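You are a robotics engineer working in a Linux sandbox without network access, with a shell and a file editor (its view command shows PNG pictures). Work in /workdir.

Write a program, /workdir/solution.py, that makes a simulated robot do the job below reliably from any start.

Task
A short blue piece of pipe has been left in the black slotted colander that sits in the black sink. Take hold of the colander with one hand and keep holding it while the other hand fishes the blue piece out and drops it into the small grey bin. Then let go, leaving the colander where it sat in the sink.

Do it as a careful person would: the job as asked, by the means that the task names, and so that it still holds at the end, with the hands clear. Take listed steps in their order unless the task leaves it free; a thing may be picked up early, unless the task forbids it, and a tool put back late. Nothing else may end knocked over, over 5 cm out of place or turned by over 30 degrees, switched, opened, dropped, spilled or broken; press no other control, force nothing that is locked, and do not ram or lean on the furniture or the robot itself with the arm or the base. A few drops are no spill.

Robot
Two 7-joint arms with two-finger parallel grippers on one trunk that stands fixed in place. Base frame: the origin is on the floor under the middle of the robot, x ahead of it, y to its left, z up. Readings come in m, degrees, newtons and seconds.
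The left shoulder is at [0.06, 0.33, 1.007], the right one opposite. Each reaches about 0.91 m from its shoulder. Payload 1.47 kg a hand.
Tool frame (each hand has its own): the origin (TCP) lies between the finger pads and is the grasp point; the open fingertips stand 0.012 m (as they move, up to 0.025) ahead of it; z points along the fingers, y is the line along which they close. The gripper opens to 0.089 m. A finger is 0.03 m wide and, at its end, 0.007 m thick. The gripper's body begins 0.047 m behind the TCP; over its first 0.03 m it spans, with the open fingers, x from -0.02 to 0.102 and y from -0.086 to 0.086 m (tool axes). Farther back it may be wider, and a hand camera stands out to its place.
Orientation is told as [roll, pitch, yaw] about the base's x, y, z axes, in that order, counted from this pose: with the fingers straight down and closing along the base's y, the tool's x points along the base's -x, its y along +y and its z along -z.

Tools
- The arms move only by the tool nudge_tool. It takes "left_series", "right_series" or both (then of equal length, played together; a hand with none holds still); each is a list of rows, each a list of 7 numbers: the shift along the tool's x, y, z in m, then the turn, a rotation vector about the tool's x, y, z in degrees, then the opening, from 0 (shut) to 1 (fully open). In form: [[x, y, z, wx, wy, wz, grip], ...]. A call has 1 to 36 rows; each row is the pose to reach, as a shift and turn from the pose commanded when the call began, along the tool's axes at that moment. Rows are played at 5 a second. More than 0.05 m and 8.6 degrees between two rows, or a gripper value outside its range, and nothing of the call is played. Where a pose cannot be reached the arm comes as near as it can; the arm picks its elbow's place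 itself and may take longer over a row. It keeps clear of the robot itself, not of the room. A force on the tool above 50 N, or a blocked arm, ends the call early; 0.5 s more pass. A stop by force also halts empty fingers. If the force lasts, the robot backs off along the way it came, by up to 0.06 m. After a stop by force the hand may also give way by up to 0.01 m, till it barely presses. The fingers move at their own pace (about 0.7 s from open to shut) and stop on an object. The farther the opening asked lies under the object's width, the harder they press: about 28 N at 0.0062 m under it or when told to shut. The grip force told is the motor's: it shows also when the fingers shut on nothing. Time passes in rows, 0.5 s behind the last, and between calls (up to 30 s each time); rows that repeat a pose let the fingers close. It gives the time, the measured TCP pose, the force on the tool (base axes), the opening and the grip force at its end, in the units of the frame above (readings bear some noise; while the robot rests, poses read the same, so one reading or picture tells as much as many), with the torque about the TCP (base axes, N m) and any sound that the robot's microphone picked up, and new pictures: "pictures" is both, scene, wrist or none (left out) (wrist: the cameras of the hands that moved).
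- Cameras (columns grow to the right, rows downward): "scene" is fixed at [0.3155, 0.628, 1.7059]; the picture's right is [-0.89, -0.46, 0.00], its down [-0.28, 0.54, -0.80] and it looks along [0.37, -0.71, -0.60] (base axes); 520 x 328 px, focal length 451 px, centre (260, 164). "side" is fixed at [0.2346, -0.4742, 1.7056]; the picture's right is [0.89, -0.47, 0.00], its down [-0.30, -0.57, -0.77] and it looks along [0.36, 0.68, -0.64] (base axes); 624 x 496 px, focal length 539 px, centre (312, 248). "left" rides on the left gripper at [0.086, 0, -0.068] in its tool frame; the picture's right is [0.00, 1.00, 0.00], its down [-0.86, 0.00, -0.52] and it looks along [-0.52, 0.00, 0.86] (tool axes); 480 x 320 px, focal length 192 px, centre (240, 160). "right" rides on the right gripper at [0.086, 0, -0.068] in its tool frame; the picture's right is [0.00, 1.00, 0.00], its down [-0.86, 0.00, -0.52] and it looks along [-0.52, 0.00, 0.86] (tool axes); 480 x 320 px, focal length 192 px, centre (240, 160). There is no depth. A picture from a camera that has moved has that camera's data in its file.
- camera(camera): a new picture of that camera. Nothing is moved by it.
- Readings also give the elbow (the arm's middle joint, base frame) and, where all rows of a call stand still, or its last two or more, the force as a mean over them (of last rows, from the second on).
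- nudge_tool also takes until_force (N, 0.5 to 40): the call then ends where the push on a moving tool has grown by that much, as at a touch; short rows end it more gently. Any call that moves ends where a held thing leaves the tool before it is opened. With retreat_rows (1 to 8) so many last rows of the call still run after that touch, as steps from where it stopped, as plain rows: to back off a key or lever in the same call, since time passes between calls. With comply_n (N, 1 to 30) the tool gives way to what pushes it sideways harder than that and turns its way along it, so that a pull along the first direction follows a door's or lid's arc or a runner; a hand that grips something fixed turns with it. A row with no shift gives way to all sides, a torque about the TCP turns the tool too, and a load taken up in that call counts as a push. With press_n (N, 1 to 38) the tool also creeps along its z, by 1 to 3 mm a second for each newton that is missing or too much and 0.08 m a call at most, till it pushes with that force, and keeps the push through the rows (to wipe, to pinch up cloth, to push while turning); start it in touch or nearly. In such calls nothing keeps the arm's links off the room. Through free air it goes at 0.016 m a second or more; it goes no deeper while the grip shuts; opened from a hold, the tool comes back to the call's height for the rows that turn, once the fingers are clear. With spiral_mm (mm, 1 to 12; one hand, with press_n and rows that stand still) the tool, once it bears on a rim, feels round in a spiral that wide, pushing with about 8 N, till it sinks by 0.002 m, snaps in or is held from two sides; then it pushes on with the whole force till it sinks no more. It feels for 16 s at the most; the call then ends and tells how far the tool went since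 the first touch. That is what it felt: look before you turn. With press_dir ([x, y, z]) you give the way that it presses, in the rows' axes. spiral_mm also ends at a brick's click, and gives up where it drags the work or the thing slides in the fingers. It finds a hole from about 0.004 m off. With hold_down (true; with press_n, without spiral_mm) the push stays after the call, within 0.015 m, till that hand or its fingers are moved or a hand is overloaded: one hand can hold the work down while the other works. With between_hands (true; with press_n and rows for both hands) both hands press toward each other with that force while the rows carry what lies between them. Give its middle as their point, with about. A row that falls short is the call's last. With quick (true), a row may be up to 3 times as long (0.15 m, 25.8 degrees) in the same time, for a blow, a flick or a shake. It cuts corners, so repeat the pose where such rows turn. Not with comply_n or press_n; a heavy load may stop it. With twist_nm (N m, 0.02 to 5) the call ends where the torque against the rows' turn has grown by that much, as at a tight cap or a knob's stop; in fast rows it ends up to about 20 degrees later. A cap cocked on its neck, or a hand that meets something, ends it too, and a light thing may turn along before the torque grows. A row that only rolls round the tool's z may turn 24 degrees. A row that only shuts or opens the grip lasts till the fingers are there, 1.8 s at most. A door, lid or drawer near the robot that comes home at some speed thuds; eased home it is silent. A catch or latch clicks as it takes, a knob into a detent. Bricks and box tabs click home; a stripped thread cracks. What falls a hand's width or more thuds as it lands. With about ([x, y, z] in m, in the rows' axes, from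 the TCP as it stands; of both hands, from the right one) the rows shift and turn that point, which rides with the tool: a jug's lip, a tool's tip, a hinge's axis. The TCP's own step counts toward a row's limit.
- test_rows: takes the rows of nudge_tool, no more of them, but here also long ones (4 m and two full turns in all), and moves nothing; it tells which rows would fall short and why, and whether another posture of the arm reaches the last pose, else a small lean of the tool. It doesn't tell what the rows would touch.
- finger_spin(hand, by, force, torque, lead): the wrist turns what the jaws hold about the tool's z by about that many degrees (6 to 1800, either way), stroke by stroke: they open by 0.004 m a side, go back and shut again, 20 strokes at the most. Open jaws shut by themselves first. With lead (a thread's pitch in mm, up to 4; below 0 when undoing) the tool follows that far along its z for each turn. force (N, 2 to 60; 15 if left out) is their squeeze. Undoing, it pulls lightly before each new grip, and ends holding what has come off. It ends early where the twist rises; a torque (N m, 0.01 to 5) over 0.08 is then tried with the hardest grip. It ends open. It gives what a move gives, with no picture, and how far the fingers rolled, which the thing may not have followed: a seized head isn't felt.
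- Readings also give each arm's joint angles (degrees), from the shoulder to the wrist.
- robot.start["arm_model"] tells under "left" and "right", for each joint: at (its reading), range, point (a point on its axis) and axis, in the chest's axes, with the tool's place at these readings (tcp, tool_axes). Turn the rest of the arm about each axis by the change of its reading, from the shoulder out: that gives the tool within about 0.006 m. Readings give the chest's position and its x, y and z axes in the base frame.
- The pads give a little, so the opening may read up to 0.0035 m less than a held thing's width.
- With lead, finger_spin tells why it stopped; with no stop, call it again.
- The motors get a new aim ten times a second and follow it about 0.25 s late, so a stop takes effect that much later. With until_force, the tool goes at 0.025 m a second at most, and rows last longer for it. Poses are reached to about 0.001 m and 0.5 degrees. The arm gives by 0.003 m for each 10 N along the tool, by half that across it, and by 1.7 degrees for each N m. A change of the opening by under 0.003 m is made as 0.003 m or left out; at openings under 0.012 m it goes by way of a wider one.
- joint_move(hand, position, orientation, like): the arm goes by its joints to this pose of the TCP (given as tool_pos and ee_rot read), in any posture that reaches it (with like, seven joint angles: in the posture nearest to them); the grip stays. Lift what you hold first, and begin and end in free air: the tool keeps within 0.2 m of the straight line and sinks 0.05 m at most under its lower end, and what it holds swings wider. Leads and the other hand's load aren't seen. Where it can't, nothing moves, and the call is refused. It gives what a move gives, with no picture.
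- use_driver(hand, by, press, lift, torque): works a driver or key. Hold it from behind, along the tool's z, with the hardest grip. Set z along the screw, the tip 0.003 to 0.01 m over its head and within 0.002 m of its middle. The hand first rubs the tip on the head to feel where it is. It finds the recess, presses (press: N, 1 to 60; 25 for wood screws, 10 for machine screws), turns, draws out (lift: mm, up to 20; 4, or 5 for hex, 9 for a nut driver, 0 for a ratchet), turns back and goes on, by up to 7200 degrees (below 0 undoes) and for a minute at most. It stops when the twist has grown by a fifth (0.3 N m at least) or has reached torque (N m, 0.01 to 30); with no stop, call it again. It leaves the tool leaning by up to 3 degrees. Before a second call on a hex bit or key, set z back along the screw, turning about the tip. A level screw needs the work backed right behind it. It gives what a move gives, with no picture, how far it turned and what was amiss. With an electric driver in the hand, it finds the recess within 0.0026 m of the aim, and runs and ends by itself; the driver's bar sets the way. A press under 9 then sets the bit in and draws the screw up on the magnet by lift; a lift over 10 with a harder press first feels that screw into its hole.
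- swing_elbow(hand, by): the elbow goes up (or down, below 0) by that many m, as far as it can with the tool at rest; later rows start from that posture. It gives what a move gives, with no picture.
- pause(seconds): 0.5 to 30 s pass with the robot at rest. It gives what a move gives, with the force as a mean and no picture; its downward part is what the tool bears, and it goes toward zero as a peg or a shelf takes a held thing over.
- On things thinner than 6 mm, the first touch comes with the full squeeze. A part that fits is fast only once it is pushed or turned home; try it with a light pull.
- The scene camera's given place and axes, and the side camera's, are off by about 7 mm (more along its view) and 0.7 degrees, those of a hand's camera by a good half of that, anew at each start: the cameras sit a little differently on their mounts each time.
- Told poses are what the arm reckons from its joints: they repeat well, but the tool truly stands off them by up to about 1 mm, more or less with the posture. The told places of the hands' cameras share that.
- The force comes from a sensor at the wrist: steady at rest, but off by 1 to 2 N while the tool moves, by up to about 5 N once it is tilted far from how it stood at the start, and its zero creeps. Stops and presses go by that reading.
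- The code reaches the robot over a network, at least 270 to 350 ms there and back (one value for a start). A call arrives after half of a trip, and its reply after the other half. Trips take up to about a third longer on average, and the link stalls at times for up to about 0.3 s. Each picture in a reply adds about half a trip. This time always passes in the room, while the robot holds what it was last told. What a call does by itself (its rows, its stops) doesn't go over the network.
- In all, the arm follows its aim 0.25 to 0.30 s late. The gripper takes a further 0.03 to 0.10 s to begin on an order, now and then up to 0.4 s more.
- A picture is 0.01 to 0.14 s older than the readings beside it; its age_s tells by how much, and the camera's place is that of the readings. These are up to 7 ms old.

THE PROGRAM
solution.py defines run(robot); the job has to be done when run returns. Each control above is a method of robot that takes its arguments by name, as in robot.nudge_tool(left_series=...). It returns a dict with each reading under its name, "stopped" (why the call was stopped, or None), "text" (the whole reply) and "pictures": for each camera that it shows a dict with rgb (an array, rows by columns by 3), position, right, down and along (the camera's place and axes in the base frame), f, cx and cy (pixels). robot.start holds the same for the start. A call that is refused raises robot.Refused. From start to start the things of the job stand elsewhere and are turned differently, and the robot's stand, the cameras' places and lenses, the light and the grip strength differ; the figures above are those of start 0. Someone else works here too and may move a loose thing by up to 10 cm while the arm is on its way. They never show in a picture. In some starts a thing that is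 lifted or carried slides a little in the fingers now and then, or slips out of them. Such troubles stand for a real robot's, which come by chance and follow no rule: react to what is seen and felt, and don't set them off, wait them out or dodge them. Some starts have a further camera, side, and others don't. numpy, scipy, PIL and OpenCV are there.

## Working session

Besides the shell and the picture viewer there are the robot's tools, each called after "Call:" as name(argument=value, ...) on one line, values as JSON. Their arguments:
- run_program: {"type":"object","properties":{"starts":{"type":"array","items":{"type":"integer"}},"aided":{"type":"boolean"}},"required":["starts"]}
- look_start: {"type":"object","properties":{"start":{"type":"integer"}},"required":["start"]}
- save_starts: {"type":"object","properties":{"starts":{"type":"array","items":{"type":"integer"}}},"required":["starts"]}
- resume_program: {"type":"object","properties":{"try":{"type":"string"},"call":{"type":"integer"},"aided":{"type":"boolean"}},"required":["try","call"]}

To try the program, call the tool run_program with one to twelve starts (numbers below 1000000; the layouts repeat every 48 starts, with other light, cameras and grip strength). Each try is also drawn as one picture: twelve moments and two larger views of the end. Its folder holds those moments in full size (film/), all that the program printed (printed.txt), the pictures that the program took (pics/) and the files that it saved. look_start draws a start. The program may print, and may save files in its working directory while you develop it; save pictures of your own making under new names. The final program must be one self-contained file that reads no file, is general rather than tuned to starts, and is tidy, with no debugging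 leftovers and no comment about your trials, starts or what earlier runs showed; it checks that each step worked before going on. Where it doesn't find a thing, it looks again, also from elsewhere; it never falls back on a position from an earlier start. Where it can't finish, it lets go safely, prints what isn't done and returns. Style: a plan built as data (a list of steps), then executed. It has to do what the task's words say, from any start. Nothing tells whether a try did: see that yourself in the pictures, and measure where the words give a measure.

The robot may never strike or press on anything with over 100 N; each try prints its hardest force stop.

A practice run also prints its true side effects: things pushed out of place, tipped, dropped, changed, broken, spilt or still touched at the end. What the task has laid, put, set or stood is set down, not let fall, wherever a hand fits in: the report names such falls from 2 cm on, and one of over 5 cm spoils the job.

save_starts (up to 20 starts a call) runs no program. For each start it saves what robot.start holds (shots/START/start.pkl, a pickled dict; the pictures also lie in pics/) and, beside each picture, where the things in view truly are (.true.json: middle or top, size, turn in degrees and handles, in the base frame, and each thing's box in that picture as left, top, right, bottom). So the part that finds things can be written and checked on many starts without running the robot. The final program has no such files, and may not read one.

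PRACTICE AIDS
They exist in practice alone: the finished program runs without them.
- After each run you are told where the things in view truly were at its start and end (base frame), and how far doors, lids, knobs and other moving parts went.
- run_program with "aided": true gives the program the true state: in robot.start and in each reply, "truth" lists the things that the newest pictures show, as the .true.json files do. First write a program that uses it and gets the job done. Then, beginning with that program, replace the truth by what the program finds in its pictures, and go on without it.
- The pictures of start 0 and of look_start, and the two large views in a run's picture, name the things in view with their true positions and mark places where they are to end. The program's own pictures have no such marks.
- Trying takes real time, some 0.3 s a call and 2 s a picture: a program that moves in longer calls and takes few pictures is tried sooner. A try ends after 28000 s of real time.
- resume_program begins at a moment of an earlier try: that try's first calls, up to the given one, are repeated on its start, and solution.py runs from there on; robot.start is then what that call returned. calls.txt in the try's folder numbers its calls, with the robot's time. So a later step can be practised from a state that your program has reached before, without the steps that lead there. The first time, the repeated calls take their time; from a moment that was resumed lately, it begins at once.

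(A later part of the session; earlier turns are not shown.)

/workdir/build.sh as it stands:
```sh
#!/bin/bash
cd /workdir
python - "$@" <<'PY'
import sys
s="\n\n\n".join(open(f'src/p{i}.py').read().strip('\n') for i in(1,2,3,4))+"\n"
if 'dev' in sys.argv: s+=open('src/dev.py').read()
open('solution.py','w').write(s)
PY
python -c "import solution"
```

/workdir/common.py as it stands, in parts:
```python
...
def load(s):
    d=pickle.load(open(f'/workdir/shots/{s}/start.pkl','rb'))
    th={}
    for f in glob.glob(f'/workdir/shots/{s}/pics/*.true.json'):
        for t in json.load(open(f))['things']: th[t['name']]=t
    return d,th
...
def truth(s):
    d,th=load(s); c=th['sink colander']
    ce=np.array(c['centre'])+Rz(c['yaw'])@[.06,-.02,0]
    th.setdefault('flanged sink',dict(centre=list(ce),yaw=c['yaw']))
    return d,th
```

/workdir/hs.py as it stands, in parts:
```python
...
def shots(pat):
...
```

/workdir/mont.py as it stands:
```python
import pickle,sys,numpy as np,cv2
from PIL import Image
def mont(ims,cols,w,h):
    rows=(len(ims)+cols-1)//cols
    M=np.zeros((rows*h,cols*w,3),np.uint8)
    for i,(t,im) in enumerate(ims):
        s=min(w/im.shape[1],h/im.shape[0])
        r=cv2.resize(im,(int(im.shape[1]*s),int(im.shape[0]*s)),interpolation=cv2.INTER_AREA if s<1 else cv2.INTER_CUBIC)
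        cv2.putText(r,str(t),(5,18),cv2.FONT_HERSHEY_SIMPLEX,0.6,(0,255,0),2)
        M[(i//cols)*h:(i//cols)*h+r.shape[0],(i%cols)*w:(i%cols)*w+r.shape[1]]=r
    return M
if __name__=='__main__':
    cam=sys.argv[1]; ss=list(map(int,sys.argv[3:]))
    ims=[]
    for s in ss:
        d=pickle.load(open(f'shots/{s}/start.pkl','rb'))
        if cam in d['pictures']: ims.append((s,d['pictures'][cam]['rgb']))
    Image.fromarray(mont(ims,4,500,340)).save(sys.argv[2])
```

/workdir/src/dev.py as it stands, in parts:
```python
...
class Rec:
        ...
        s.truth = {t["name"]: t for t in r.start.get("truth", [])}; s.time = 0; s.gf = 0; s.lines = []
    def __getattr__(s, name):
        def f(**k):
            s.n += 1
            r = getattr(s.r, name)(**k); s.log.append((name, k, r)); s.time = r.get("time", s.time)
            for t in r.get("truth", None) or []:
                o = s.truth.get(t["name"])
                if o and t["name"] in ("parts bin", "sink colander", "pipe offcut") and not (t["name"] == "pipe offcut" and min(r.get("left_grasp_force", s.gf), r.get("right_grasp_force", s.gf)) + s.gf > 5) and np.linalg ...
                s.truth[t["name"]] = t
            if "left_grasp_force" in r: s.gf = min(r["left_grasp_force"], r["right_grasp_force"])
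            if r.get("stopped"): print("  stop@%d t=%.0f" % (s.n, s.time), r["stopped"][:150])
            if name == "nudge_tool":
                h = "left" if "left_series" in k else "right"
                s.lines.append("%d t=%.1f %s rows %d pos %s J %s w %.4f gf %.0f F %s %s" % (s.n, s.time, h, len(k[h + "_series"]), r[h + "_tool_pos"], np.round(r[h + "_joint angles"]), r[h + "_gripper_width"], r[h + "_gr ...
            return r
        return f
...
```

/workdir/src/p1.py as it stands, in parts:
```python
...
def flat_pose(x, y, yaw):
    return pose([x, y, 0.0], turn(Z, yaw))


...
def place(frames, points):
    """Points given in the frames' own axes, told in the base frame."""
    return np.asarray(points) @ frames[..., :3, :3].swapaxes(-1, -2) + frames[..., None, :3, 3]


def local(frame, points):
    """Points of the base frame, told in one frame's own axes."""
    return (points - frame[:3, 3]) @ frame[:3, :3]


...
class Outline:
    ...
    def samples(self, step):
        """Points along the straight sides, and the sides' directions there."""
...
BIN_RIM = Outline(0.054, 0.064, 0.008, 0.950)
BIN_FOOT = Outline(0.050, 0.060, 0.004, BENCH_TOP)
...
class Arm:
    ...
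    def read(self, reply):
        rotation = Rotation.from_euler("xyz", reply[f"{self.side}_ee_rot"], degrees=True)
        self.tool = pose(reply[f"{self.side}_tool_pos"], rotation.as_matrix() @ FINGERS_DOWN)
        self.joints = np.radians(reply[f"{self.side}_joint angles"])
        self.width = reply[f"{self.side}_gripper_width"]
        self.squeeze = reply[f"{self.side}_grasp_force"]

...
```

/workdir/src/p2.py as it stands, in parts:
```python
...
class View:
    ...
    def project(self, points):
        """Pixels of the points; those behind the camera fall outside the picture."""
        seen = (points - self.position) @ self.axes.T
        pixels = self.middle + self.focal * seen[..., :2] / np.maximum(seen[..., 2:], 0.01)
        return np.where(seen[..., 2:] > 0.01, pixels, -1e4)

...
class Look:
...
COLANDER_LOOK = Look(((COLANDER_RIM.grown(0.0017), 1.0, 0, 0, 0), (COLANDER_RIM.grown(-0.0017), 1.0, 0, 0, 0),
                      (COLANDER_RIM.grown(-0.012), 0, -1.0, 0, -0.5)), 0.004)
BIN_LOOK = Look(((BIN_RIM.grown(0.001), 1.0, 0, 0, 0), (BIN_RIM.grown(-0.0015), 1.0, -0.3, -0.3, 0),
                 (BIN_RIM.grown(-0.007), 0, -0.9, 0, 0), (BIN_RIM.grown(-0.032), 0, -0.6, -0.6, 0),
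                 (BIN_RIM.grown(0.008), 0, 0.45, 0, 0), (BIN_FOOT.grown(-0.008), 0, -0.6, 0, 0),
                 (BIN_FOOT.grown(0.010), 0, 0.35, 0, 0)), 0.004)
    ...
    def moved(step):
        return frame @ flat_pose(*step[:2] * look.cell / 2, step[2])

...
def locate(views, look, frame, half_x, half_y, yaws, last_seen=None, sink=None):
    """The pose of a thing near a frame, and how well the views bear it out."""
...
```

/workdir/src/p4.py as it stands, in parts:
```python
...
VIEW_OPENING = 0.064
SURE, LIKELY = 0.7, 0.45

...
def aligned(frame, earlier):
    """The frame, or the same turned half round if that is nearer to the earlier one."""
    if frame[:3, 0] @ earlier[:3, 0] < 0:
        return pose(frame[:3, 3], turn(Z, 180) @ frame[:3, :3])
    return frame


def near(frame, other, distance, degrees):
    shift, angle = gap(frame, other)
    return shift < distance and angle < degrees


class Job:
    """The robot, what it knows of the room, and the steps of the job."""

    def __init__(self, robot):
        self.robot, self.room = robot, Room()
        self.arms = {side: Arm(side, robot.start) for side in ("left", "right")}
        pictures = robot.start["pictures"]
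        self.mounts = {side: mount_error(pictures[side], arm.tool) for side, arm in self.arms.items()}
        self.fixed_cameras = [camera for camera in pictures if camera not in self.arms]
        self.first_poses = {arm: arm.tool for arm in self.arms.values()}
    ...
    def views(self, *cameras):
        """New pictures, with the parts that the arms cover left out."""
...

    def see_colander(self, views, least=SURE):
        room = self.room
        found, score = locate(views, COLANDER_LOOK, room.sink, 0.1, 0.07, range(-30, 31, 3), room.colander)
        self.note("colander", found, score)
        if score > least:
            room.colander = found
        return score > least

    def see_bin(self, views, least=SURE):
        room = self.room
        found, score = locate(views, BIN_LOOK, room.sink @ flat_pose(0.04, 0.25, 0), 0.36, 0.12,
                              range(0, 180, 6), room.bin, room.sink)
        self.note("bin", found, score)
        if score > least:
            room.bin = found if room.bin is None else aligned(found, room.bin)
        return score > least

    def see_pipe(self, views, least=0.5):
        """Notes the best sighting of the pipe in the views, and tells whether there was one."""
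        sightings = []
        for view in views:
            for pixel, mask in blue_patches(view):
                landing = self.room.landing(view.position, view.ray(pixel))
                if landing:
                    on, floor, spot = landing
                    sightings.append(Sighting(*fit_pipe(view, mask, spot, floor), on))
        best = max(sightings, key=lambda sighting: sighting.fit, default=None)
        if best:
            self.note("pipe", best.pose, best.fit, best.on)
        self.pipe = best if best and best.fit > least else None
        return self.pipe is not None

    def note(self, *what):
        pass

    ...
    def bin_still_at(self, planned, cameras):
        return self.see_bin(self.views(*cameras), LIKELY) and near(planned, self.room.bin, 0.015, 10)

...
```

Call:
run_program(starts=[0,2,3,5,7,21,9,10,11,12,13,14], aided=true)

```text
start 0: the program ran to its end; ended at 139 s after 72 calls; force stops 0; side effects: none; picture: runs/009_start0/film.png
truly, at the start (base frame, m): sink colander middle [0.693, 0.113, 1.122], turned 135.0 degrees; pipe offcut middle [0.714, 0.134, 1.076], turned 135.0 degrees; parts bin middle [0.495, -0.041, 0.925], turned -58.0 degrees; flanged sink middle [0.665, 0.17, 1.097], turned 135.0 degrees
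truly, at the end (base frame, m): sink colander middle [0.692, 0.109, 1.122], turned 137.0 degrees; pipe offcut middle [0.503, -0.042, 0.915], turned 15.0 degrees; parts bin middle [0.495, -0.041, 0.925], turned -58.0 degrees; flanged sink middle [0.665, 0.17, 1.097], turned 135.0 degrees; sink bowl middle [0.661, 0.173, 0.977], turned 135.0 degrees; foam packing block middle [0.711, 0.3, 1.111]
  stop@23 t=45 stopped in row 7 (left hand): the held thing left the tool; the commanded pose is now the measured one
Could not lift the pipe out: the left hand was stopped on its way up: stopped in row 7 (left hand): the held thing left the tool; the commanded pose is now the measured one.
  stop@33 t=63 stopped in row 7 (left hand): the held thing left the tool; the commanded pose is now the measured one
Could not lift the pipe out: the left hand was stopped on its way up: stopped in row 7 (left hand): the held thing left the tool; the commanded pose is now the measured one.
  stop@43 t=82 stopped in row 8 (left hand): the held thing left the tool; the commanded pose is now the measured one
Could not lift the pipe out: the left hand was stopped on its way up: stopped in row 8 (left hand): the held thing left the tool; the commanded pose is now the measured one.
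Done: the pipe is in the bin and the colander is where it sat.
calls 72 time 136.8

start 2: the program ran to its end; ended at 103 s after 50 calls; force stops 0; side effects: none; picture: runs/009_start2/film.png
truly, at the start (base frame, m): sink colander middle [0.62, -0.26, 1.122], turned 90.0 degrees; pipe offcut middle [0.65, -0.26, 1.076], turned 90.0 degrees; parts bin middle [0.384, -0.049, 0.925], turned 67.0 degrees; flanged sink middle [0.64, -0.2, 1.097], turned 90.0 degrees
truly, at the end (base frame, m): sink colander middle [0.618, -0.26, 1.122], turned 90.0 degrees; pipe offcut middle [0.384, -0.05, 0.915], turned 62.0 degrees; parts bin middle [0.384, -0.049, 0.925], turned 67.0 degrees; flanged sink middle [0.64, -0.2, 1.097], turned 90.0 degrees; foam packing block middle [0.765, -0.14, 1.111]; sink bowl middle [0.64, -0.195, 0.977], turned 90.0 degrees; drain kit carton middle [0.7, 0.084, 0.957], turned 90.0 degrees
  MOVED pipe offcut [0.649, -0.26, 1.076] [0.567, -0.314, 1.076] 90.0 32.0 call 20
Could not grip the pipe: it is not where it was.
  MOVED pipe offcut [0.565, -0.31, 1.076] [0.558, -0.299, 1.076] 32.0 32.0 call 22
Done: the pipe is in the bin and the colander is where it sat.
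calls 50 time 101.2

start 3: the program ran to its end; ended at 99 s after 43 calls; force stops 0; side effects: none; picture: runs/009_start3/film.png
truly, at the start (base frame, m): sink colander middle [0.62, -0.26, 1.122], turned 90.0 degrees; pipe offcut middle [0.65, -0.26, 1.076], turned 90.0 degrees; parts bin middle [0.389, -0.153, 0.925], turned -159.0 degrees; flanged sink middle [0.64, -0.2, 1.097], turned 90.0 degrees
truly, at the end (base frame, m): sink colander middle [0.619, -0.259, 1.122], turned 90.0 degrees; pipe offcut middle [0.391, -0.163, 0.915], turned 150.0 degrees; parts bin middle [0.389, -0.153, 0.925], turned -159.0 degrees; flanged sink middle [0.64, -0.2, 1.097], turned 90.0 degrees; foam packing block middle [0.765, -0.14, 1.111]; sink bowl middle [0.64, -0.195, 0.977], turned 90.0 degrees
Done: the pipe is in the bin and the colander is where it sat.
calls 43 time 97.5

start 5: the program ran to its end; ended at 84 s after 41 calls; force stops 0; side effects: none; picture: runs/009_start5/film.png
truly, at the start (base frame, m): sink colander middle [0.62, -0.26, 1.122], turned 90.0 degrees; pipe offcut middle [0.65, -0.26, 1.076], turned 90.0 degrees; parts bin middle [0.373, -0.256, 0.925], turned -107.0 degrees; flanged sink middle [0.64, -0.2, 1.097], turned 90.0 degrees
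truly, at the end (base frame, m): sink colander middle [0.62, -0.262, 1.122], turned 90.0 degrees; pipe offcut middle [0.37, -0.256, 0.915], turned -118.0 degrees; parts bin middle [0.373, -0.257, 0.925], turned -107.0 degrees; flanged sink middle [0.64, -0.2, 1.097], turned 90.0 degrees; foam packing block middle [0.765, -0.14, 1.111]; sink bowl middle [0.64, -0.195, 0.977], turned 90.0 degrees
Done: the pipe is in the bin and the colander is where it sat.
calls 41 time 82.1

start 7: the program ran to its end; ended at 107 s after 47 calls; force stops 0; side effects: none; picture: runs/009_start7/film.png
truly, at the start (base frame, m): sink colander middle [0.67, -0.26, 1.122], turned 90.0 degrees; pipe offcut middle [0.7, -0.26, 1.076], turned 90.0 degrees; parts bin middle [0.421, -0.23, 0.925], turned -101.0 degrees
truly, at the end (base frame, m): sink colander middle [0.671, -0.261, 1.122], turned 89.0 degrees; pipe offcut middle [0.415, -0.234, 0.915], turned 104.0 degrees; parts bin middle [0.421, -0.23, 0.925], turned -101.0 degrees; flanged sink middle [0.69, -0.2, 1.097], turned 90.0 degrees; foam packing block middle [0.815, -0.14, 1.111]; sink bowl middle [0.69, -0.195, 0.977], turned 90.0 degrees
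  MOVED pipe offcut [0.425, -0.232, 0.915] [0.415, -0.234, 0.915] 104.0 104.0 call 34
Done: the pipe is in the bin and the colander is where it sat.
calls 47 time 105.5

start 21: the program ran to its end; ended at 101 s after 50 calls; force stops 0; side effects: none; picture: runs/009_start21/film.png
truly, at the start (base frame, m): sink colander middle [0.62, -0.26, 1.122], turned 90.0 degrees; pipe offcut middle [0.65, -0.26, 1.076], turned 90.0 degrees; parts bin middle [0.378, 0.087, 0.925], turned -60.0 degrees; flanged sink middle [0.64, -0.2, 1.097], turned 90.0 degrees
truly, at the end (base frame, m): sink colander middle [0.621, -0.26, 1.122], turned 90.0 degrees; pipe offcut middle [0.373, 0.09, 0.915], turned 58.0 degrees; parts bin middle [0.378, 0.087, 0.925], turned -60.0 degrees; flanged sink middle [0.64, -0.2, 1.097], turned 90.0 degrees; foam packing block middle [0.765, -0.14, 1.111]; sink bowl middle [0.64, -0.195, 0.977], turned 90.0 degrees; drain kit carton middle [0.7, 0.084, 0.957], turned 90.0 degrees
  MOVED pipe offcut [0.65, -0.26, 1.076] [0.668, -0.197, 1.076] 90.0 89.0 call 20
Could not grip the pipe: it is not where it was.
Done: the pipe is in the bin and the colander is where it sat.
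calls 50 time 99.2

start 9: the program ran to its end; ended at 95 s after 43 calls; force stops 0; side effects: none; picture: runs/009_start9/film.png
truly, at the start (base frame, m): sink colander middle [0.62, -0.26, 1.122], turned 90.0 degrees; pipe offcut middle [0.65, -0.26, 1.076], turned 90.0 degrees; parts bin middle [0.372, -0.14, 0.925], turned 169.0 degrees; flanged sink middle [0.64, -0.2, 1.097], turned 90.0 degrees
truly, at the end (base frame, m): sink colander middle [0.621, -0.259, 1.122], turned 91.0 degrees; pipe offcut middle [0.368, -0.141, 0.915], turned 120.0 degrees; parts bin middle [0.372, -0.14, 0.925], turned 169.0 degrees; flanged sink middle [0.64, -0.2, 1.097], turned 90.0 degrees; foam packing block middle [0.765, -0.14, 1.111]; sink bowl middle [0.64, -0.195, 0.977], turned 90.0 degrees; drain kit carton middle [0.7, 0.084, 0.957], turned 90.0 degrees
Done: the pipe is in the bin and the colander is where it sat.
calls 43 time 92.9

start 10: the program ran to its end; ended at 96 s after 43 calls; force stops 0; side effects: none; picture: runs/009_start10/film.png
truly, at the start (base frame, m): sink colander middle [0.67, -0.21, 1.122], turned 90.0 degrees; pipe offcut middle [0.7, -0.21, 1.076], turned 90.0 degrees; parts bin middle [0.418, -0.172, 0.925], turned -29.0 degrees
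truly, at the end (base frame, m): sink colander middle [0.671, -0.21, 1.122], turned 90.0 degrees; pipe offcut middle [0.414, -0.173, 0.915], turned 106.0 degrees; parts bin middle [0.418, -0.172, 0.925], turned -29.0 degrees; flanged sink middle [0.69, -0.15, 1.097], turned 90.0 degrees; foam packing block middle [0.815, -0.09, 1.111]; sink bowl middle [0.69, -0.145, 0.977], turned 90.0 degrees
Done: the pipe is in the bin and the colander is where it sat.
calls 43 time 94.9

start 11: the program ran to its end; ended at 99 s after 45 calls; force stops 0; side effects: none; picture: runs/009_start11/film.png
truly, at the start (base frame, m): sink colander middle [0.62, -0.26, 1.122], turned 90.0 degrees; pipe offcut middle [0.65, -0.26, 1.076], turned 90.0 degrees; parts bin middle [0.375, 0.028, 0.925], turned 6.0 degrees; flanged sink middle [0.64, -0.2, 1.097], turned 90.0 degrees
truly, at the end (base frame, m): sink colander middle [0.619, -0.259, 1.122], turned 90.0 degrees; pipe offcut middle [0.379, 0.023, 0.915], turned -164.0 degrees; parts bin middle [0.375, 0.028, 0.925], turned 6.0 degrees; flanged sink middle [0.64, -0.2, 1.097], turned 90.0 degrees; foam packing block middle [0.765, -0.14, 1.111]; sink bowl middle [0.64, -0.195, 0.977], turned 90.0 degrees; drain kit carton middle [0.7, 0.084, 0.957], turned 90.0 degrees
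  MOVED pipe offcut [0.377, 0.029, 0.915] [0.379, 0.023, 0.915] -164.0 -164.0 call 33
Done: the pipe is in the bin and the colander is where it sat.
calls 45 time 97.6

start 12: the program ran to its end; ended at 98 s after 43 calls; force stops 0; side effects: none; picture: runs/009_start12/film.png
truly, at the start (base frame, m): sink colander middle [0.67, -0.21, 1.122], turned 90.0 degrees; pipe offcut middle [0.7, -0.21, 1.076], turned 90.0 degrees; parts bin middle [0.413, -0.247, 0.925], turned 91.0 degrees; flanged sink middle [0.69, -0.15, 1.097], turned 90.0 degrees
truly, at the end (base frame, m): sink colander middle [0.67, -0.21, 1.122], turned 90.0 degrees; pipe offcut middle [0.417, -0.248, 0.915], turned 104.0 degrees; parts bin middle [0.413, -0.247, 0.925], turned 91.0 degrees; flanged sink middle [0.69, -0.15, 1.097], turned 90.0 degrees; foam packing block middle [0.815, -0.09, 1.111]; sink bowl middle [0.69, -0.145, 0.977], turned 90.0 degrees; drain kit carton middle [0.75, 0.134, 0.957], turned 90.0 degrees
Done: the pipe is in the bin and the colander is where it sat.
calls 43 time 96.4

start 13: the program ran to its end; ended at 171 s after 76 calls; force stops 0; side effects: none; picture: runs/009_start13/film.png
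truly, at the start (base frame, m): sink colander middle [0.67, -0.21, 1.122], turned 90.0 degrees; pipe offcut middle [0.7, -0.21, 1.076], turned 90.0 degrees; parts bin middle [0.419, -0.002, 0.925], turned 65.0 degrees; flanged sink middle [0.69, -0.15, 1.097], turned 90.0 degrees
truly, at the end (base frame, m): sink colander middle [0.67, -0.21, 1.122], turned 89.0 degrees; pipe offcut middle [0.681, -0.204, 1.076], turned -45.0 degrees; parts bin middle [0.419, -0.002, 0.925], turned 65.0 degrees; flanged sink middle [0.69, -0.15, 1.097], turned 90.0 degrees; foam packing block middle [0.815, -0.09, 1.111]; sink bowl middle [0.69, -0.145, 0.977], turned 90.0 degrees; braided tap hose middle [0.881, -0.318, 0.984]
Could not drop the pipe into the bin: the bin is not where it was.
Could not drop the pipe into the bin: the bin is not where it was.
Could not drop the pipe into the bin: the bin is not where it was.
Could not drop the pipe into the bin: the bin is not where it was.
Could not drop the pipe into the bin: the bin is not where it was.
Could not drop the pipe into the bin: the bin is not where it was.
  MOVED pipe offcut [0.672, -0.212, 1.077] [0.68, -0.203, 1.077] -45.0 -45.0 call 74
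Not done: drop the pipe into the bin; let go of the colander; move the hands clear; confirm that the pipe is in the bin; confirm that the colander is in its place.
calls 76 time 170.9

start 14: the program ran to its end; ended at 89 s after 43 calls; force stops 0; side effects: none; picture: runs/009_start14/film.png
truly, at the start (base frame, m): sink colander middle [0.62, -0.21, 1.122], turned 90.0 degrees; pipe offcut middle [0.65, -0.21, 1.076], turned 90.0 degrees; parts bin middle [0.354, -0.167, 0.925], turned 177.0 degrees; flanged sink middle [0.64, -0.15, 1.097], turned 90.0 degrees
truly, at the end (base frame, m): sink colander middle [0.618, -0.21, 1.122], turned 89.0 degrees; pipe offcut middle [0.356, -0.184, 0.915], turned 92.0 degrees; parts bin middle [0.354, -0.167, 0.925], turned 177.0 degrees; flanged sink middle [0.64, -0.15, 1.097], turned 90.0 degrees; foam packing block middle [0.765, -0.09, 1.111]; sink bowl middle [0.64, -0.145, 0.977], turned 90.0 degrees
Done: the pipe is in the bin and the colander is where it sat.
calls 43 time 86.9
```

```bash
cd /workdir && grep -h "see bin" runs/009*/trace.txt | cut -c1-110; echo; sed -n '14,75p' runs/009_start0/trace.txt | cut -c1-170
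```

```text
   4 see bin [ 0.497 -0.041  0.   ] -58 [1.41] err [2.1 0.1] yaw -0.3
   57 see bin [ 0.497 -0.04   0.   ] -58 [1.32] err [2.1 1. ] yaw -0.4
   59 see bin [ 0.497 -0.039  0.   ] -58 [0.86] err [2.5 2.4] yaw 0.2
   3 see bin [ 0.419 -0.174  0.   ] 151 [1.32] err [ 0.7 -1.8] yaw 0.0
   27 see bin [ 0.42  -0.173  0.   ] 151 [1.59] err [ 2.5 -1.2] yaw 0.0
   29 see bin [ 0.42  -0.173  0.   ] 152 [0.82] err [ 1.9 -0.8] yaw 0.6
   4 see bin [0.373 0.029 0.   ] -174 [1.34] err [-2.   0.8] yaw 0.0
   29 see bin [0.376 0.028 0.   ] -174 [1.16] err [ 0.9 -0. ] yaw 0.1
   31 see bin [0.377 0.028 0.   ] -174 [0.9] err [ 2.  -0.4] yaw 0.1
   3 see bin [ 0.411 -0.247  0.   ] 91 [1.52] err [-1.8  0.1] yaw -0.1
   27 see bin [ 0.414 -0.246  0.   ] 91 [1.5] err [1.3 0.8] yaw -0.4
   29 see bin [ 0.414 -0.246  0.   ] 92 [1.21] err [1.4 1.4] yaw 0.7
   4 see bin [ 0.416 -0.004  0.   ] -115 [1.26] err [-3.1 -2.2] yaw 0.4
   30 see bin [ 0.419 -0.003  0.   ] -114 [0.92] err [ 0.1 -1.4] yaw 0.8
   32 see bin [ 0.42  -0.003  0.   ] -115 [0.44] err [ 0.5 -1.3] yaw 0.0
   37 see bin [ 0.42  -0.003  0.   ] -115 [0.99] err [ 0.7 -0.6] yaw 0.1
   39 see bin [ 0.42  -0.003  0.   ] -115 [0.43] err [ 0.5 -1.1] yaw 0.2
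   44 see bin [ 0.42  -0.003  0.   ] -114 [0.96] err [ 0.8 -0.8] yaw 0.6
   46 see bin [ 0.42  -0.003  0.   ] -115 [0.4] err [ 0.6 -1.1] yaw 0.3
   51 see bin [ 0.42  -0.003  0.   ] -115 [0.91] err [ 1.1 -1. ] yaw 0.4
   53 see bin [ 0.42  -0.003  0.   ] -115 [0.42] err [ 0.5 -1.1] yaw 0.1
   58 see bin [ 0.42  -0.003  0.   ] -115 [1.03] err [ 0.8 -0.6] yaw 0.2
   60 see bin [ 0.419 -0.003  0.   ] -115 [0.37] err [ 0.3 -1.2] yaw 0.2
   65 see bin [ 0.42  -0.003  0.   ] -115 [0.91] err [ 0.9 -0.6] yaw 0.2
   67 see bin [ 0.419 -0.003  0.   ] -115 [0.42] err [ 0.5 -1.1] yaw 0.1
   4 see bin [ 0.351 -0.168  0.   ] 177 [1.19] err [-2.5 -1.2] yaw -0.5
   28 see bin [ 0.354 -0.168  0.   ] 177 [1.21] err [ 0.1 -0.8] yaw 0.4
   30 see bin [ 0.354 -0.169  0.   ] 176 [0.74] err [-0.2 -2.1] yaw -0.9
   4 see bin [ 0.388 -0.052  0.   ] -113 [1.32] err [ 4.1 -3.3] yaw -0.0
   35 see bin [ 0.382 -0.047  0.   ] -113 [1.23] err [-1.8  1.7] yaw -0.4
   37 see bin [ 0.382 -0.048  0.   ] -113 [0.8] err [-2.2  0.9] yaw -0.1
   4 see bin [0.374 0.086 0.   ] 120 [1.31] err [-4.5 -0.7] yaw -0.0
   35 see bin [0.377 0.09  0.   ] 120 [0.87] err [-1.   2.7] yaw -0.0
   37 see bin [0.378 0.089 0.   ] 120 [0.72] err [0.3 2.4] yaw 0.2
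   3 see bin [ 0.389 -0.154  0.   ] -159 [1.32] err [ 0.3 -1.3] yaw -0.2
   27 see bin [ 0.39  -0.155  0.   ] -159 [1.17] err [ 0.9 -1.8] yaw 0.3
   29 see bin [ 0.391 -0.156  0.   ] -159 [0.97] err [ 1.6 -3.2] yaw 0.3
   3 see bin [ 0.372 -0.259  0.   ] -107 [1.41] err [-0.5 -2.8] yaw 0.1
   26 see bin [ 0.372 -0.257  0.   ] -107 [1.14] err [-1.2 -0.6] yaw 0.5
   28 see bin [ 0.372 -0.257  0.   ] -108 [0.83] err [-0.8 -1.4] yaw -0.7
   4 see bin [ 0.423 -0.23   0.   ] -101 [1.25] err [ 1.6 -0.1] yaw 0.3
   30 see bin [ 0.422 -0.229  0.   ] -101 [1.31] err [1.2 1.2] yaw -0.5
   32 see bin [ 0.422 -0.23   0.   ] -101 [1.15] err [0.8 0.2] yaw -0.3
   4 see bin [ 0.37  -0.141  0.   ] 169 [1.14] err [-2.2 -1.5] yaw 0.3
   28 see bin [ 0.37 -0.14  0.  ] 170 [1.46] err [-1.6 -0.4] yaw 1.0
   30 see bin [ 0.371 -0.14   0.   ] 169 [0.73] err [-0.8  0.1] yaw 0.3

14 t=27.8 right rows 12 pos [0.7421, -0.0223, 1.1886] J [ 31.  31. -19.  59.  36.  55. -40.] w 0.0280 gf 0 F [0.0, 0.3, 0.5] 
15 t=29.5 right rows 2 pos [0.7422, -0.0224, 1.1888] J [ 31.  31. -19.  59.  36.  55. -40.] w 0.0040 gf 26 F [0.1, 0.4, 0.7] 
   route left cost 0.10 margin 0.87 optcost 0.29 open 0.042 lean 25 t 0.5
16 t=31.7 left rows 2 pos [0.6534, 0.1391, 1.2599] J [ 29.  12. -19.  68.  19.  70. -31.] w 0.0420 gf 0 F [1.0, -2.7, 0.4] 
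17 t=33.8 left rows 6 pos [0.6743, 0.1336, 1.247] J [ 36.  20. -23.  58.   3.  74.  -3.] w 0.0420 gf 0 F [0.6, -2.0, 0.6] 
   18 see pipe [0.714 0.128 1.076] 135 [0.77, 'colander'] err [ 0.4 -2.7] yaw -0.9
19 t=37.1 left rows 10 pos [0.7002, 0.1269, 1.1414] J [ 38.  22. -25.  71.   4.  63.  -4.] w 0.0420 gf 0 F [1.2, -1.7, 0.5] 
   20 see pipe [0.713 0.13  1.076] 138 [0.87, 'colander'] err [-1.1 -0.6] yaw 2.3
21 t=41.0 left rows 12 pos [0.7097, 0.1295, 1.0967] J [ 38.  24. -26.  75.   4.  59.  -1.] w 0.0420 gf 0 F [1.0, -1.3, 0.4] 
22 t=42.7 left rows 2 pos [0.7097, 0.1294, 1.097] J [ 38.  24. -26.  75.   4.  59.  -1.] w 0.0216 gf 28 F [0.9, -1.6, 0.3] 
23 t=45.0 left rows 13 pos [0.6929, 0.1297, 1.1699] J [ 38.  21. -25.  68.   3.  66.   0.] w 0.0000 gf 16 F [1.1, -1.9, 0.4] stopped in row 7 (left hand): the held thing 
24 t=46.7 left rows 2 pos [0.693, 0.1295, 1.1696] J [ 38.  21. -25.  68.   3.  66.   0.] w 0.0420 gf 0 F [0.9, -1.8, 0.4] 
25 t=49.2 left rows 8 pos [0.6742, 0.1303, 1.2473] J [ 38.  21. -25.  56.   2.  75.   0.] w 0.0420 gf 0 F [0.9, -2.1, 0.1] 
   26 see pipe [0.701 0.131 1.076] 166 [0.79, 'colander'] err [-1.  -1.6] yaw 0.9
   route left cost 0.05 margin 1.14 optcost 0.09 open 0.042 lean 18 t 0.5
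27 t=52.2 left rows 4 pos [0.6712, 0.1377, 1.244] J [ 34.  20. -24.  57.   9.  77.  -1.] w 0.0420 gf 0 F [1.1, -2.1, 0.3] 
   28 see pipe [0.702 0.132 1.076] 166 [0.8, 'colander'] err [ 0.2 -1.2] yaw 0.8
29 t=55.6 left rows 10 pos [0.6892, 0.1354, 1.1407] J [ 33.  23. -22.  67.   9.  70.  -1.] w 0.0420 gf 0 F [0.4, -1.7, 0.1] 
   30 see pipe [0.701 0.132 1.076] 165 [0.92, 'colander'] err [-1.4 -1. ] yaw 0.2
31 t=59.4 left rows 12 pos [0.6939, 0.1339, 1.0952] J [ 32.  26. -21.  69.  10.  69.  -2.] w 0.0420 gf 0 F [0.7, -1.1, 0.3] 
32 t=61.1 left rows 2 pos [0.6939, 0.1339, 1.0951] J [ 32.  26. -21.  69.  10.  69.  -3.] w 0.0216 gf 29 F [0.5, -0.9, 0.8] 
33 t=63.2 left rows 13 pos [0.6828, 0.1368, 1.1657] J [ 33.  21. -21.  66.   8.  72.  -2.] w 0.0000 gf 23 F [1.2, -1.5, -0.1] stopped in row 7 (left hand): the held thing
34 t=64.9 left rows 2 pos [0.6826, 0.1371, 1.1653] J [ 33.  21. -21.  66.   8.  71.  -2.] w 0.0420 gf 0 F [1.1, -1.4, 0.8] 
35 t=67.4 left rows 8 pos [0.671, 0.1394, 1.2453] J [ 32.  20. -21.  57.   8.  76.  -1.] w 0.0420 gf 0 F [1.3, -2.0, 0.5] 
   36 see pipe [0.698 0.136 1.076] 165 [0.81, 'colander'] err [ 0.7 -1.9] yaw 1.4
   route left cost 0.06 margin 1.03 optcost 0.10 open 0.042 lean 12 t 0.5
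37 t=70.1 left rows 3 pos [0.6781, 0.1406, 1.2446] J [ 30.  24. -21.  50.  10.  81.  -2.] w 0.0420 gf 0 F [1.1, -2.0, 0.6] 
   38 see pipe [0.697 0.137 1.076] 164 [0.81, 'colander'] err [-0.1 -1.4] yaw 0.3
39 t=73.5 left rows 10 pos [0.6887, 0.1402, 1.1395] J [ 29.  28. -19.  57.  10.  79.  -3.] w 0.0420 gf 0 F [0.8, -1.4, 0.8] 
   40 see pipe [0.696 0.137 1.076] 164 [0.91, 'colander'] err [-0.8 -1.5] yaw -0.3
41 t=77.4 left rows 12 pos [0.6929, 0.1371, 1.0942] J [ 27.  32. -18.  56.  10.  81.  -4.] w 0.0420 gf 0 F [0.8, -0.9, 0.3] 
42 t=79.1 left rows 2 pos [0.6929, 0.1371, 1.0946] J [ 27.  32. -18.  56.  10.  81.  -4.] w 0.0216 gf 27 F [0.6, -0.6, 0.2] 
43 t=81.6 left rows 13 pos [0.6823, 0.14, 1.1864] J [ 28.  25. -18.  56.   9.  79.  -3.] w 0.0000 gf 23 F [0.7, -1.4, 0.1] stopped in row 8 (left hand): the held thing le
44 t=83.2 left rows 2 pos [0.6824, 0.1401, 1.1867] J [ 28.  25. -18.  56.   9.  79.  -3.] w 0.0420 gf 0 F [0.8, -1.5, 0.2] 
45 t=85.3 left rows 6 pos [0.6772, 0.1421, 1.244] J [ 28.  23. -18.  52.   9.  80.  -3.] w 0.0420 gf 0 F [1.0, -1.7, 0.3] 
   46 see pipe [0.693 0.137 1.076] 161 [0.82, 'colander'] err [-0.7 -2.1] yaw 0.4
   route left cost 0.05 margin 1.06 optcost 0.10 open 0.042 lean 12 t 0.5
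47 t=88.1 left rows 3 pos [0.6745, 0.1431, 1.244] J [ 28.  22. -18.  53.   9.  79.  -5.] w 0.0420 gf 0 F [0.9, -1.9, 0.1] 
   48 see pipe [0.692 0.137 1.076] 161 [0.81, 'colander'] err [-1.6 -2.2] yaw 0.2
49 t=91.5 left rows 10 pos [0.6841, 0.1399, 1.1397] J [ 27.  26. -16.  59.   8.  79.  -6.] w 0.0420 gf 0 F [0.7, -1.1, 0.6] 
   50 see pipe [0.692 0.138 1.076] 161 [0.88, 'colander'] err [-2. -1.] yaw -0.5
51 t=95.3 left rows 12 pos [0.6885, 0.1399, 1.0942] J [ 26.  30. -16.  60.   9.  79.  -7.] w 0.0420 gf 0 F [0.3, -0.9, 0.3] 
52 t=97.0 left rows 2 pos [0.6883, 0.1401, 1.0946] J [ 26.  30. -16.  60.   9.  79.  -7.] w 0.0212 gf 28 F [0.5, -0.8, 0.2] 
53 t=100.5 left rows 13 pos [0.673, 0.1442, 1.2441] J [ 26.  22. -15.  53.   8.  80.  -6.] w 0.0212 gf 28 F [0.7, -2.1, -0.3] 
   route left cost 0.33 margin 0.76 optcost 0.19 open 0.042 lean 20 t 0.5
54 t=107.2 left rows 25 pos [0.4787, -0.0474, 1.0274] J [  42.    9.    7.  100.  -22.   63. -108.] w 0.0212 gf 28 F [0.5, -1.0, 0.2] 
   57 see bin [ 0.497 -0.04   0.   ] -58 [1.32] err [2.1 1. ] yaw -0.4
58 t=113.7 left rows 19 pos [0.4906, -0.0417, 0.9482] J [  45.   13.    1.  108.  -23.   52. -105.] w 0.0212 gf 27 F [0.5, -0.9, -0.1] 
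   59 see bin [ 0.497 -0.039  0.   ] -58 [0.86] err [2.5 2.4] yaw 0.2
60 t=116.0 left rows 2 pos [0.4905, -0.0421, 0.9484] J [  45.   13.    2.  107.  -23.   52. -105.] w 0.0416 gf 0 F [0.5, -0.7, 0.3] 
61 t=118.5 left rows 8 pos [0.4768, -0.0461, 1.0286] J [  46.    8.    3.  100.  -21.   63. -108.] w 0.0416 gf 0 F [0.6, -1.0, 0.0] 
   62 see pipe [ 0.505 -0.04   0.914] 17 [0.93, 'bin'] err [1.9 1.9] yaw 1.6
63 t=120.5 right rows 2 pos [0.7424, -0.0224, 1.1885] J [ 31.  31. -18.  59.  36.  54. -40.] w 0.0280 gf 0 F [0.2, 0.2, 0.4] 
64 t=124.0 right rows 13 pos [0.7277, -0.0394, 1.2333] J [ 30.  28. -19.  55.  35.  60. -38.] w 0.0280 gf 0 F [0.1, 0.0, 0.1] 
   route right cost 0.09 margin 1.19 optcost 0.08 open 0.064 lean 44 t 0.4
65 t=126.2 right rows 2 pos [0.7275, -0.0393, 1.2337] J [ 30.  28. -19.  55.  35.  60. -38.] w 0.0640 gf 0 F [0.0, 0.2, 0.3] 
66 t=128.4 right rows 7 pos [0.6142, 0.0501, 1.3063] J [ 45.  18. -19.  59.  19.  62. -24.] w 0.0640 gf 0 F [0.3, 0.3, 0.5] 
   route left cost 0.12 margin 1.36 optcost 0.05 open 0.064 lean 32 t 0.5
68 t=131.2 left rows 2 pos [0.477, -0.0459, 1.0284] J [  46.    8.    3.  100.  -21.   63. -108.] w 0.0636 gf 0 F [0.7, -1.1, 0.2] 
69 t=136.8 left rows 24 pos [0.455, -0.037, 1.1008] J [ 41.  -8.   8. 114. -22.  49.  38.] w 0.0636 gf 0 F [0.8, -2.5, 0.2] 
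   71 see pipe [ 0.502 -0.043  0.914] 17 [0.87, 'bin'] err [-0.7 -0.8] yaw 2.0
   72 see colander [0.692 0.106 0.   ] 138 [1.2] err [-0.3 -3. ] yaw 0.6
```

View /workdir/runs/009_start0/film.png

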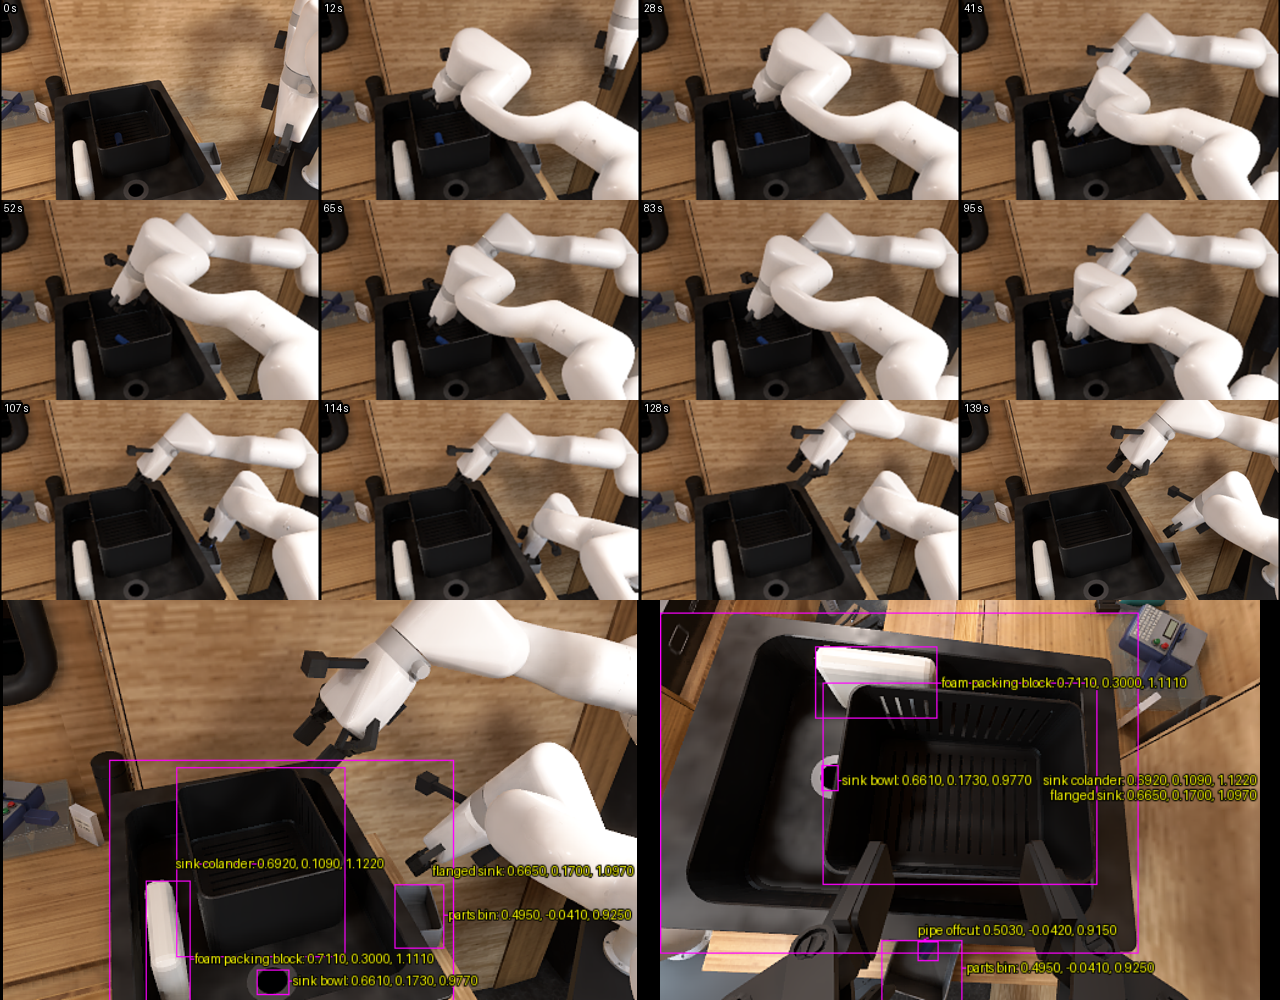

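```bash
cd /workdir && python - <<'EOF'
from hs import *
ims=[]
for pat,ids in(('runs/009_start13',(28,32)),('runs/009_start21',(33,37))):
  for tag,job,c,mk,th,rgb in shots(pat):
    a=job.arms.get(c)
    if a is None or int(tag.split(':')[1]) not in ids: continue
    v=mk(); im=rgb.copy()
    for o,col in((BIN_RIM,(255,0,0)),(BIN_FOOT,(0,255,0))):
        p=v.project(place(job.room.bin,o.samples(.004)[0]))+.5
        for q in p: cv2.circle(im,(int(q[0]),int(q[1])),0,col,-1)
    cv2.putText(im,tag,(5,20),0,.6,(255,255,0),2)
    ims.append(np.hstack([im,(v.tones*255*(.5+.5*v.seen[...,None])).astype(np.uint8)]))
Image.fromarray(np.vstack(ims)).save('view/b1.png')
L=pickle.load(open('runs/009_start0/log.pkl','rb'))
print(L[23][2]['text'][:1500])
EOF
```

```text
time: 45.0
left_tool_pos: [0.6929, 0.1297, 1.1699]
left_ee_rot: [-6.9, 26.3, 162.3]
left_ft_force: [1.1, -1.9, 0.4]
left_wrist_torque: [0.25, 0.18, 0.13]
left_gripper_width: 0.0
left_grasp_force: 15.9
left_joint angles: [38.4, 21.2, -25.4, 67.9, 2.7, 66.4, 0.0]
left_elbow: [0.1919, 0.2542, 1.263]
right_tool_pos: [0.7424, -0.0226, 1.1888]
right_ee_rot: [0.0, 45.3, -133.5]
right_ft_force: [-0.6, 0.2, 0.6]
right_wrist_torque: [0.01, -0.12, 0.05]
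right_gripper_width: 0.004
right_grasp_force: 26.5
right_joint angles: [30.9, 30.5, -18.7, 59.0, 36.6, 54.4, -40.1]
right_elbow: [0.233, -0.246, 1.234]
left joints allow a turn about the tool's z of: [180.0, -190.0]
chest position: [-0.0001, -0.0, 1.007]
chest axes: [[1.0, 0.0, 0.0], [0.0, 1.0, 0.0], [0.0, 0.0, 1.0]]
stopped in row 7 (left hand): the held thing left the tool; the commanded pose is now the measured one
```

View /workdir/view/b1.png

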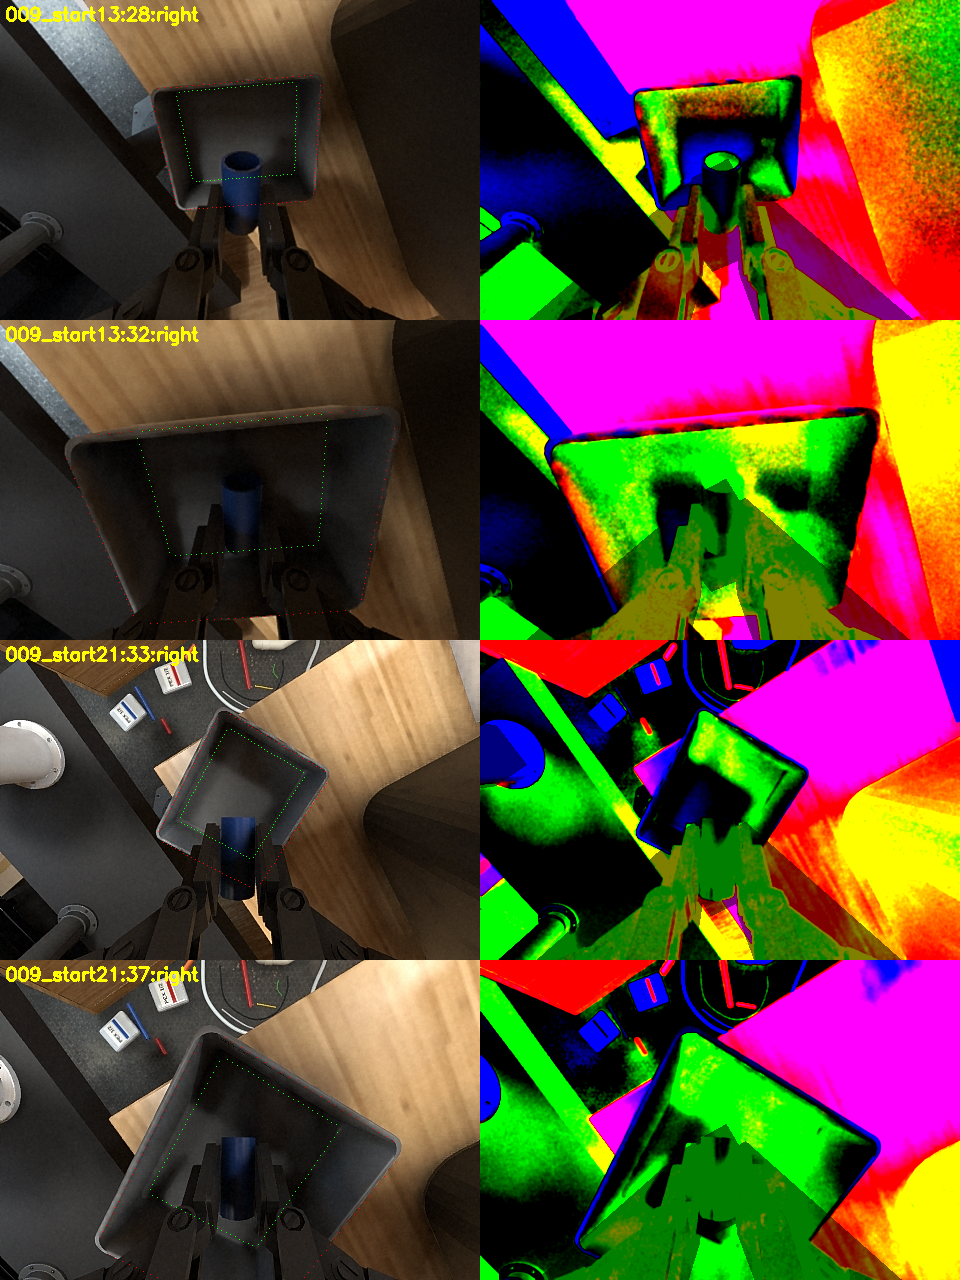

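```bash
cd /workdir && grep -l MOVED runs/008*/printed.txt; grep -h "see pipe" runs/008_start2/trace.txt runs/008_start21/trace.txt | cut -c1-100; python - <<'EOF'
p=open('src/p4.py').read()
a=p.index("    def see_colander(self"); b=p.index("    def see_pipe")
p=p[:a]+'''    def see_colander(self, views, least=SURE):
        room = self.room
        found, score = locate(views, COLANDER_LOOK, room.sink, 0.1, 0.07, range(-30, 31, 3), room.colander)
        self.note("colander", found, score)
        if not believable(found, score, least, room.colander):
            return False
        room.colander = found
        return True

    def see_bin(self, views):
        room = self.room
        found, score = locate(views, BIN_LOOK, room.sink @ flat_pose(0.04, 0.25, 0), 0.36, 0.12,
                              range(0, 180, 6), room.bin, room.sink)
        self.note("bin", found, score)
        found = found if room.bin is None else aligned(found, room.bin)
        if not believable(found, score, SURE, room.bin):
            return False
        room.bin = found
        return True

'''+p[b:]
p=p.replace('''class Job:
''','''def believable(found, score, least, last_seen):
    """A faint fit is enough where it only confirms the place at which the thing was last seen."""
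    return score > least or (score > FAINT and last_seen is not None and near(found, last_seen, 0.008, 4))


class Job:
''')
p=p.replace("SURE, LIKELY = 0.7, 0.45","SURE, LIKELY, FAINT = 0.62, 0.45, 0.2")
p=p.replace("self.see_bin(self.views(*cameras), LIKELY)","self.see_bin(self.views(*cameras))")
open('src/p4.py','w').write(p)
d=open('src/dev.py').read()
d=d.replace('''print("  MOVED", t["name"], o["centre"], t["centre"], o.get("yaw"), t.get("yaw"), "call", s.n)''','''s.moved(o, t)''')
d=d.replace('''    def __getattr__(s, name):''','''    def moved(s, o, t):
        c = s.truth["sink colander"]; F = flat_pose(*c["centre"][:2], c["yaw"]); d = np.linalg.norm(np.subtract(o["centre"], t["centre"]))
        if d > .02 or t["name"] != "pipe offcut": print("  MOVED", t["name"], "%.0fmm to" % (d * 1000), (local(F, np.array(t["centre"])) * 1000).round(), "yaw", round((t.get("yaw", 0) - c["yaw"] + 90) % 180 - 90), "call", s.n)
    def __getattr__(s, name):''')
d=d.replace('''print("  stop@%d t=%.0f" % (s.n, s.time), r["stopped"][:150])''','''print("  stop@%d" % s.n, r["stopped"][:70], r["left_tool_pos" if "left_series" in k else "right_tool_pos"])''')
open('src/dev.py','w').write(d)
EOF
./build.sh dev
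```

```text
runs/008_start21/printed.txt
runs/008_start6/printed.txt
   8 see pipe [ 0.648 -0.254  1.076] 87 [0.74, 'colander'] err [-2.5  5.8] yaw -3.2
   17 see pipe [ 0.649 -0.255  1.076] 87 [0.8, 'colander'] err [-1.   4.5] yaw -2.6
   20 see pipe [ 0.647 -0.259  1.076] 87 [0.82, 'colander'] err [-3.2  0.6] yaw -3.2
   22 see pipe [ 0.648 -0.26   1.076] 88 [0.86, 'colander'] err [-1.6  0.2] yaw -2.4
   8 see pipe [ 0.653 -0.257  1.076] 88 [0.8, 'colander'] err [3.  2.5] yaw -2.4
   17 see pipe [ 0.654 -0.258  1.076] 88 [0.85, 'colander'] err [3.7 1.6] yaw -2.4
   19 see pipe [ 0.653 -0.26   1.076] 88 [0.87, 'colander'] err [2.8 1.1] yaw -2.3
   21 see pipe [ 0.652 -0.259  1.076] 89 [0.89, 'colander'] err [1.9 1.7] yaw -0.1
   29 see pipe [0.305 0.062 0.914] 101 [0.48, 'bin'] err [-150.7  348.5] yaw -2.0
   30 see pipe [0.305 0.062 0.914] 98 [0.48, 'bin'] err [-154.   347.6] yaw -3.9
   31 see pipe [0.304 0.062 0.914] 99 [0.48, 'bin'] err [-160.8  347.1] yaw -3.0
   32 see pipe [0.303 0.062 0.914] 96 [0.47, 'bin'] err [-157.   348.4] yaw -6.0
```

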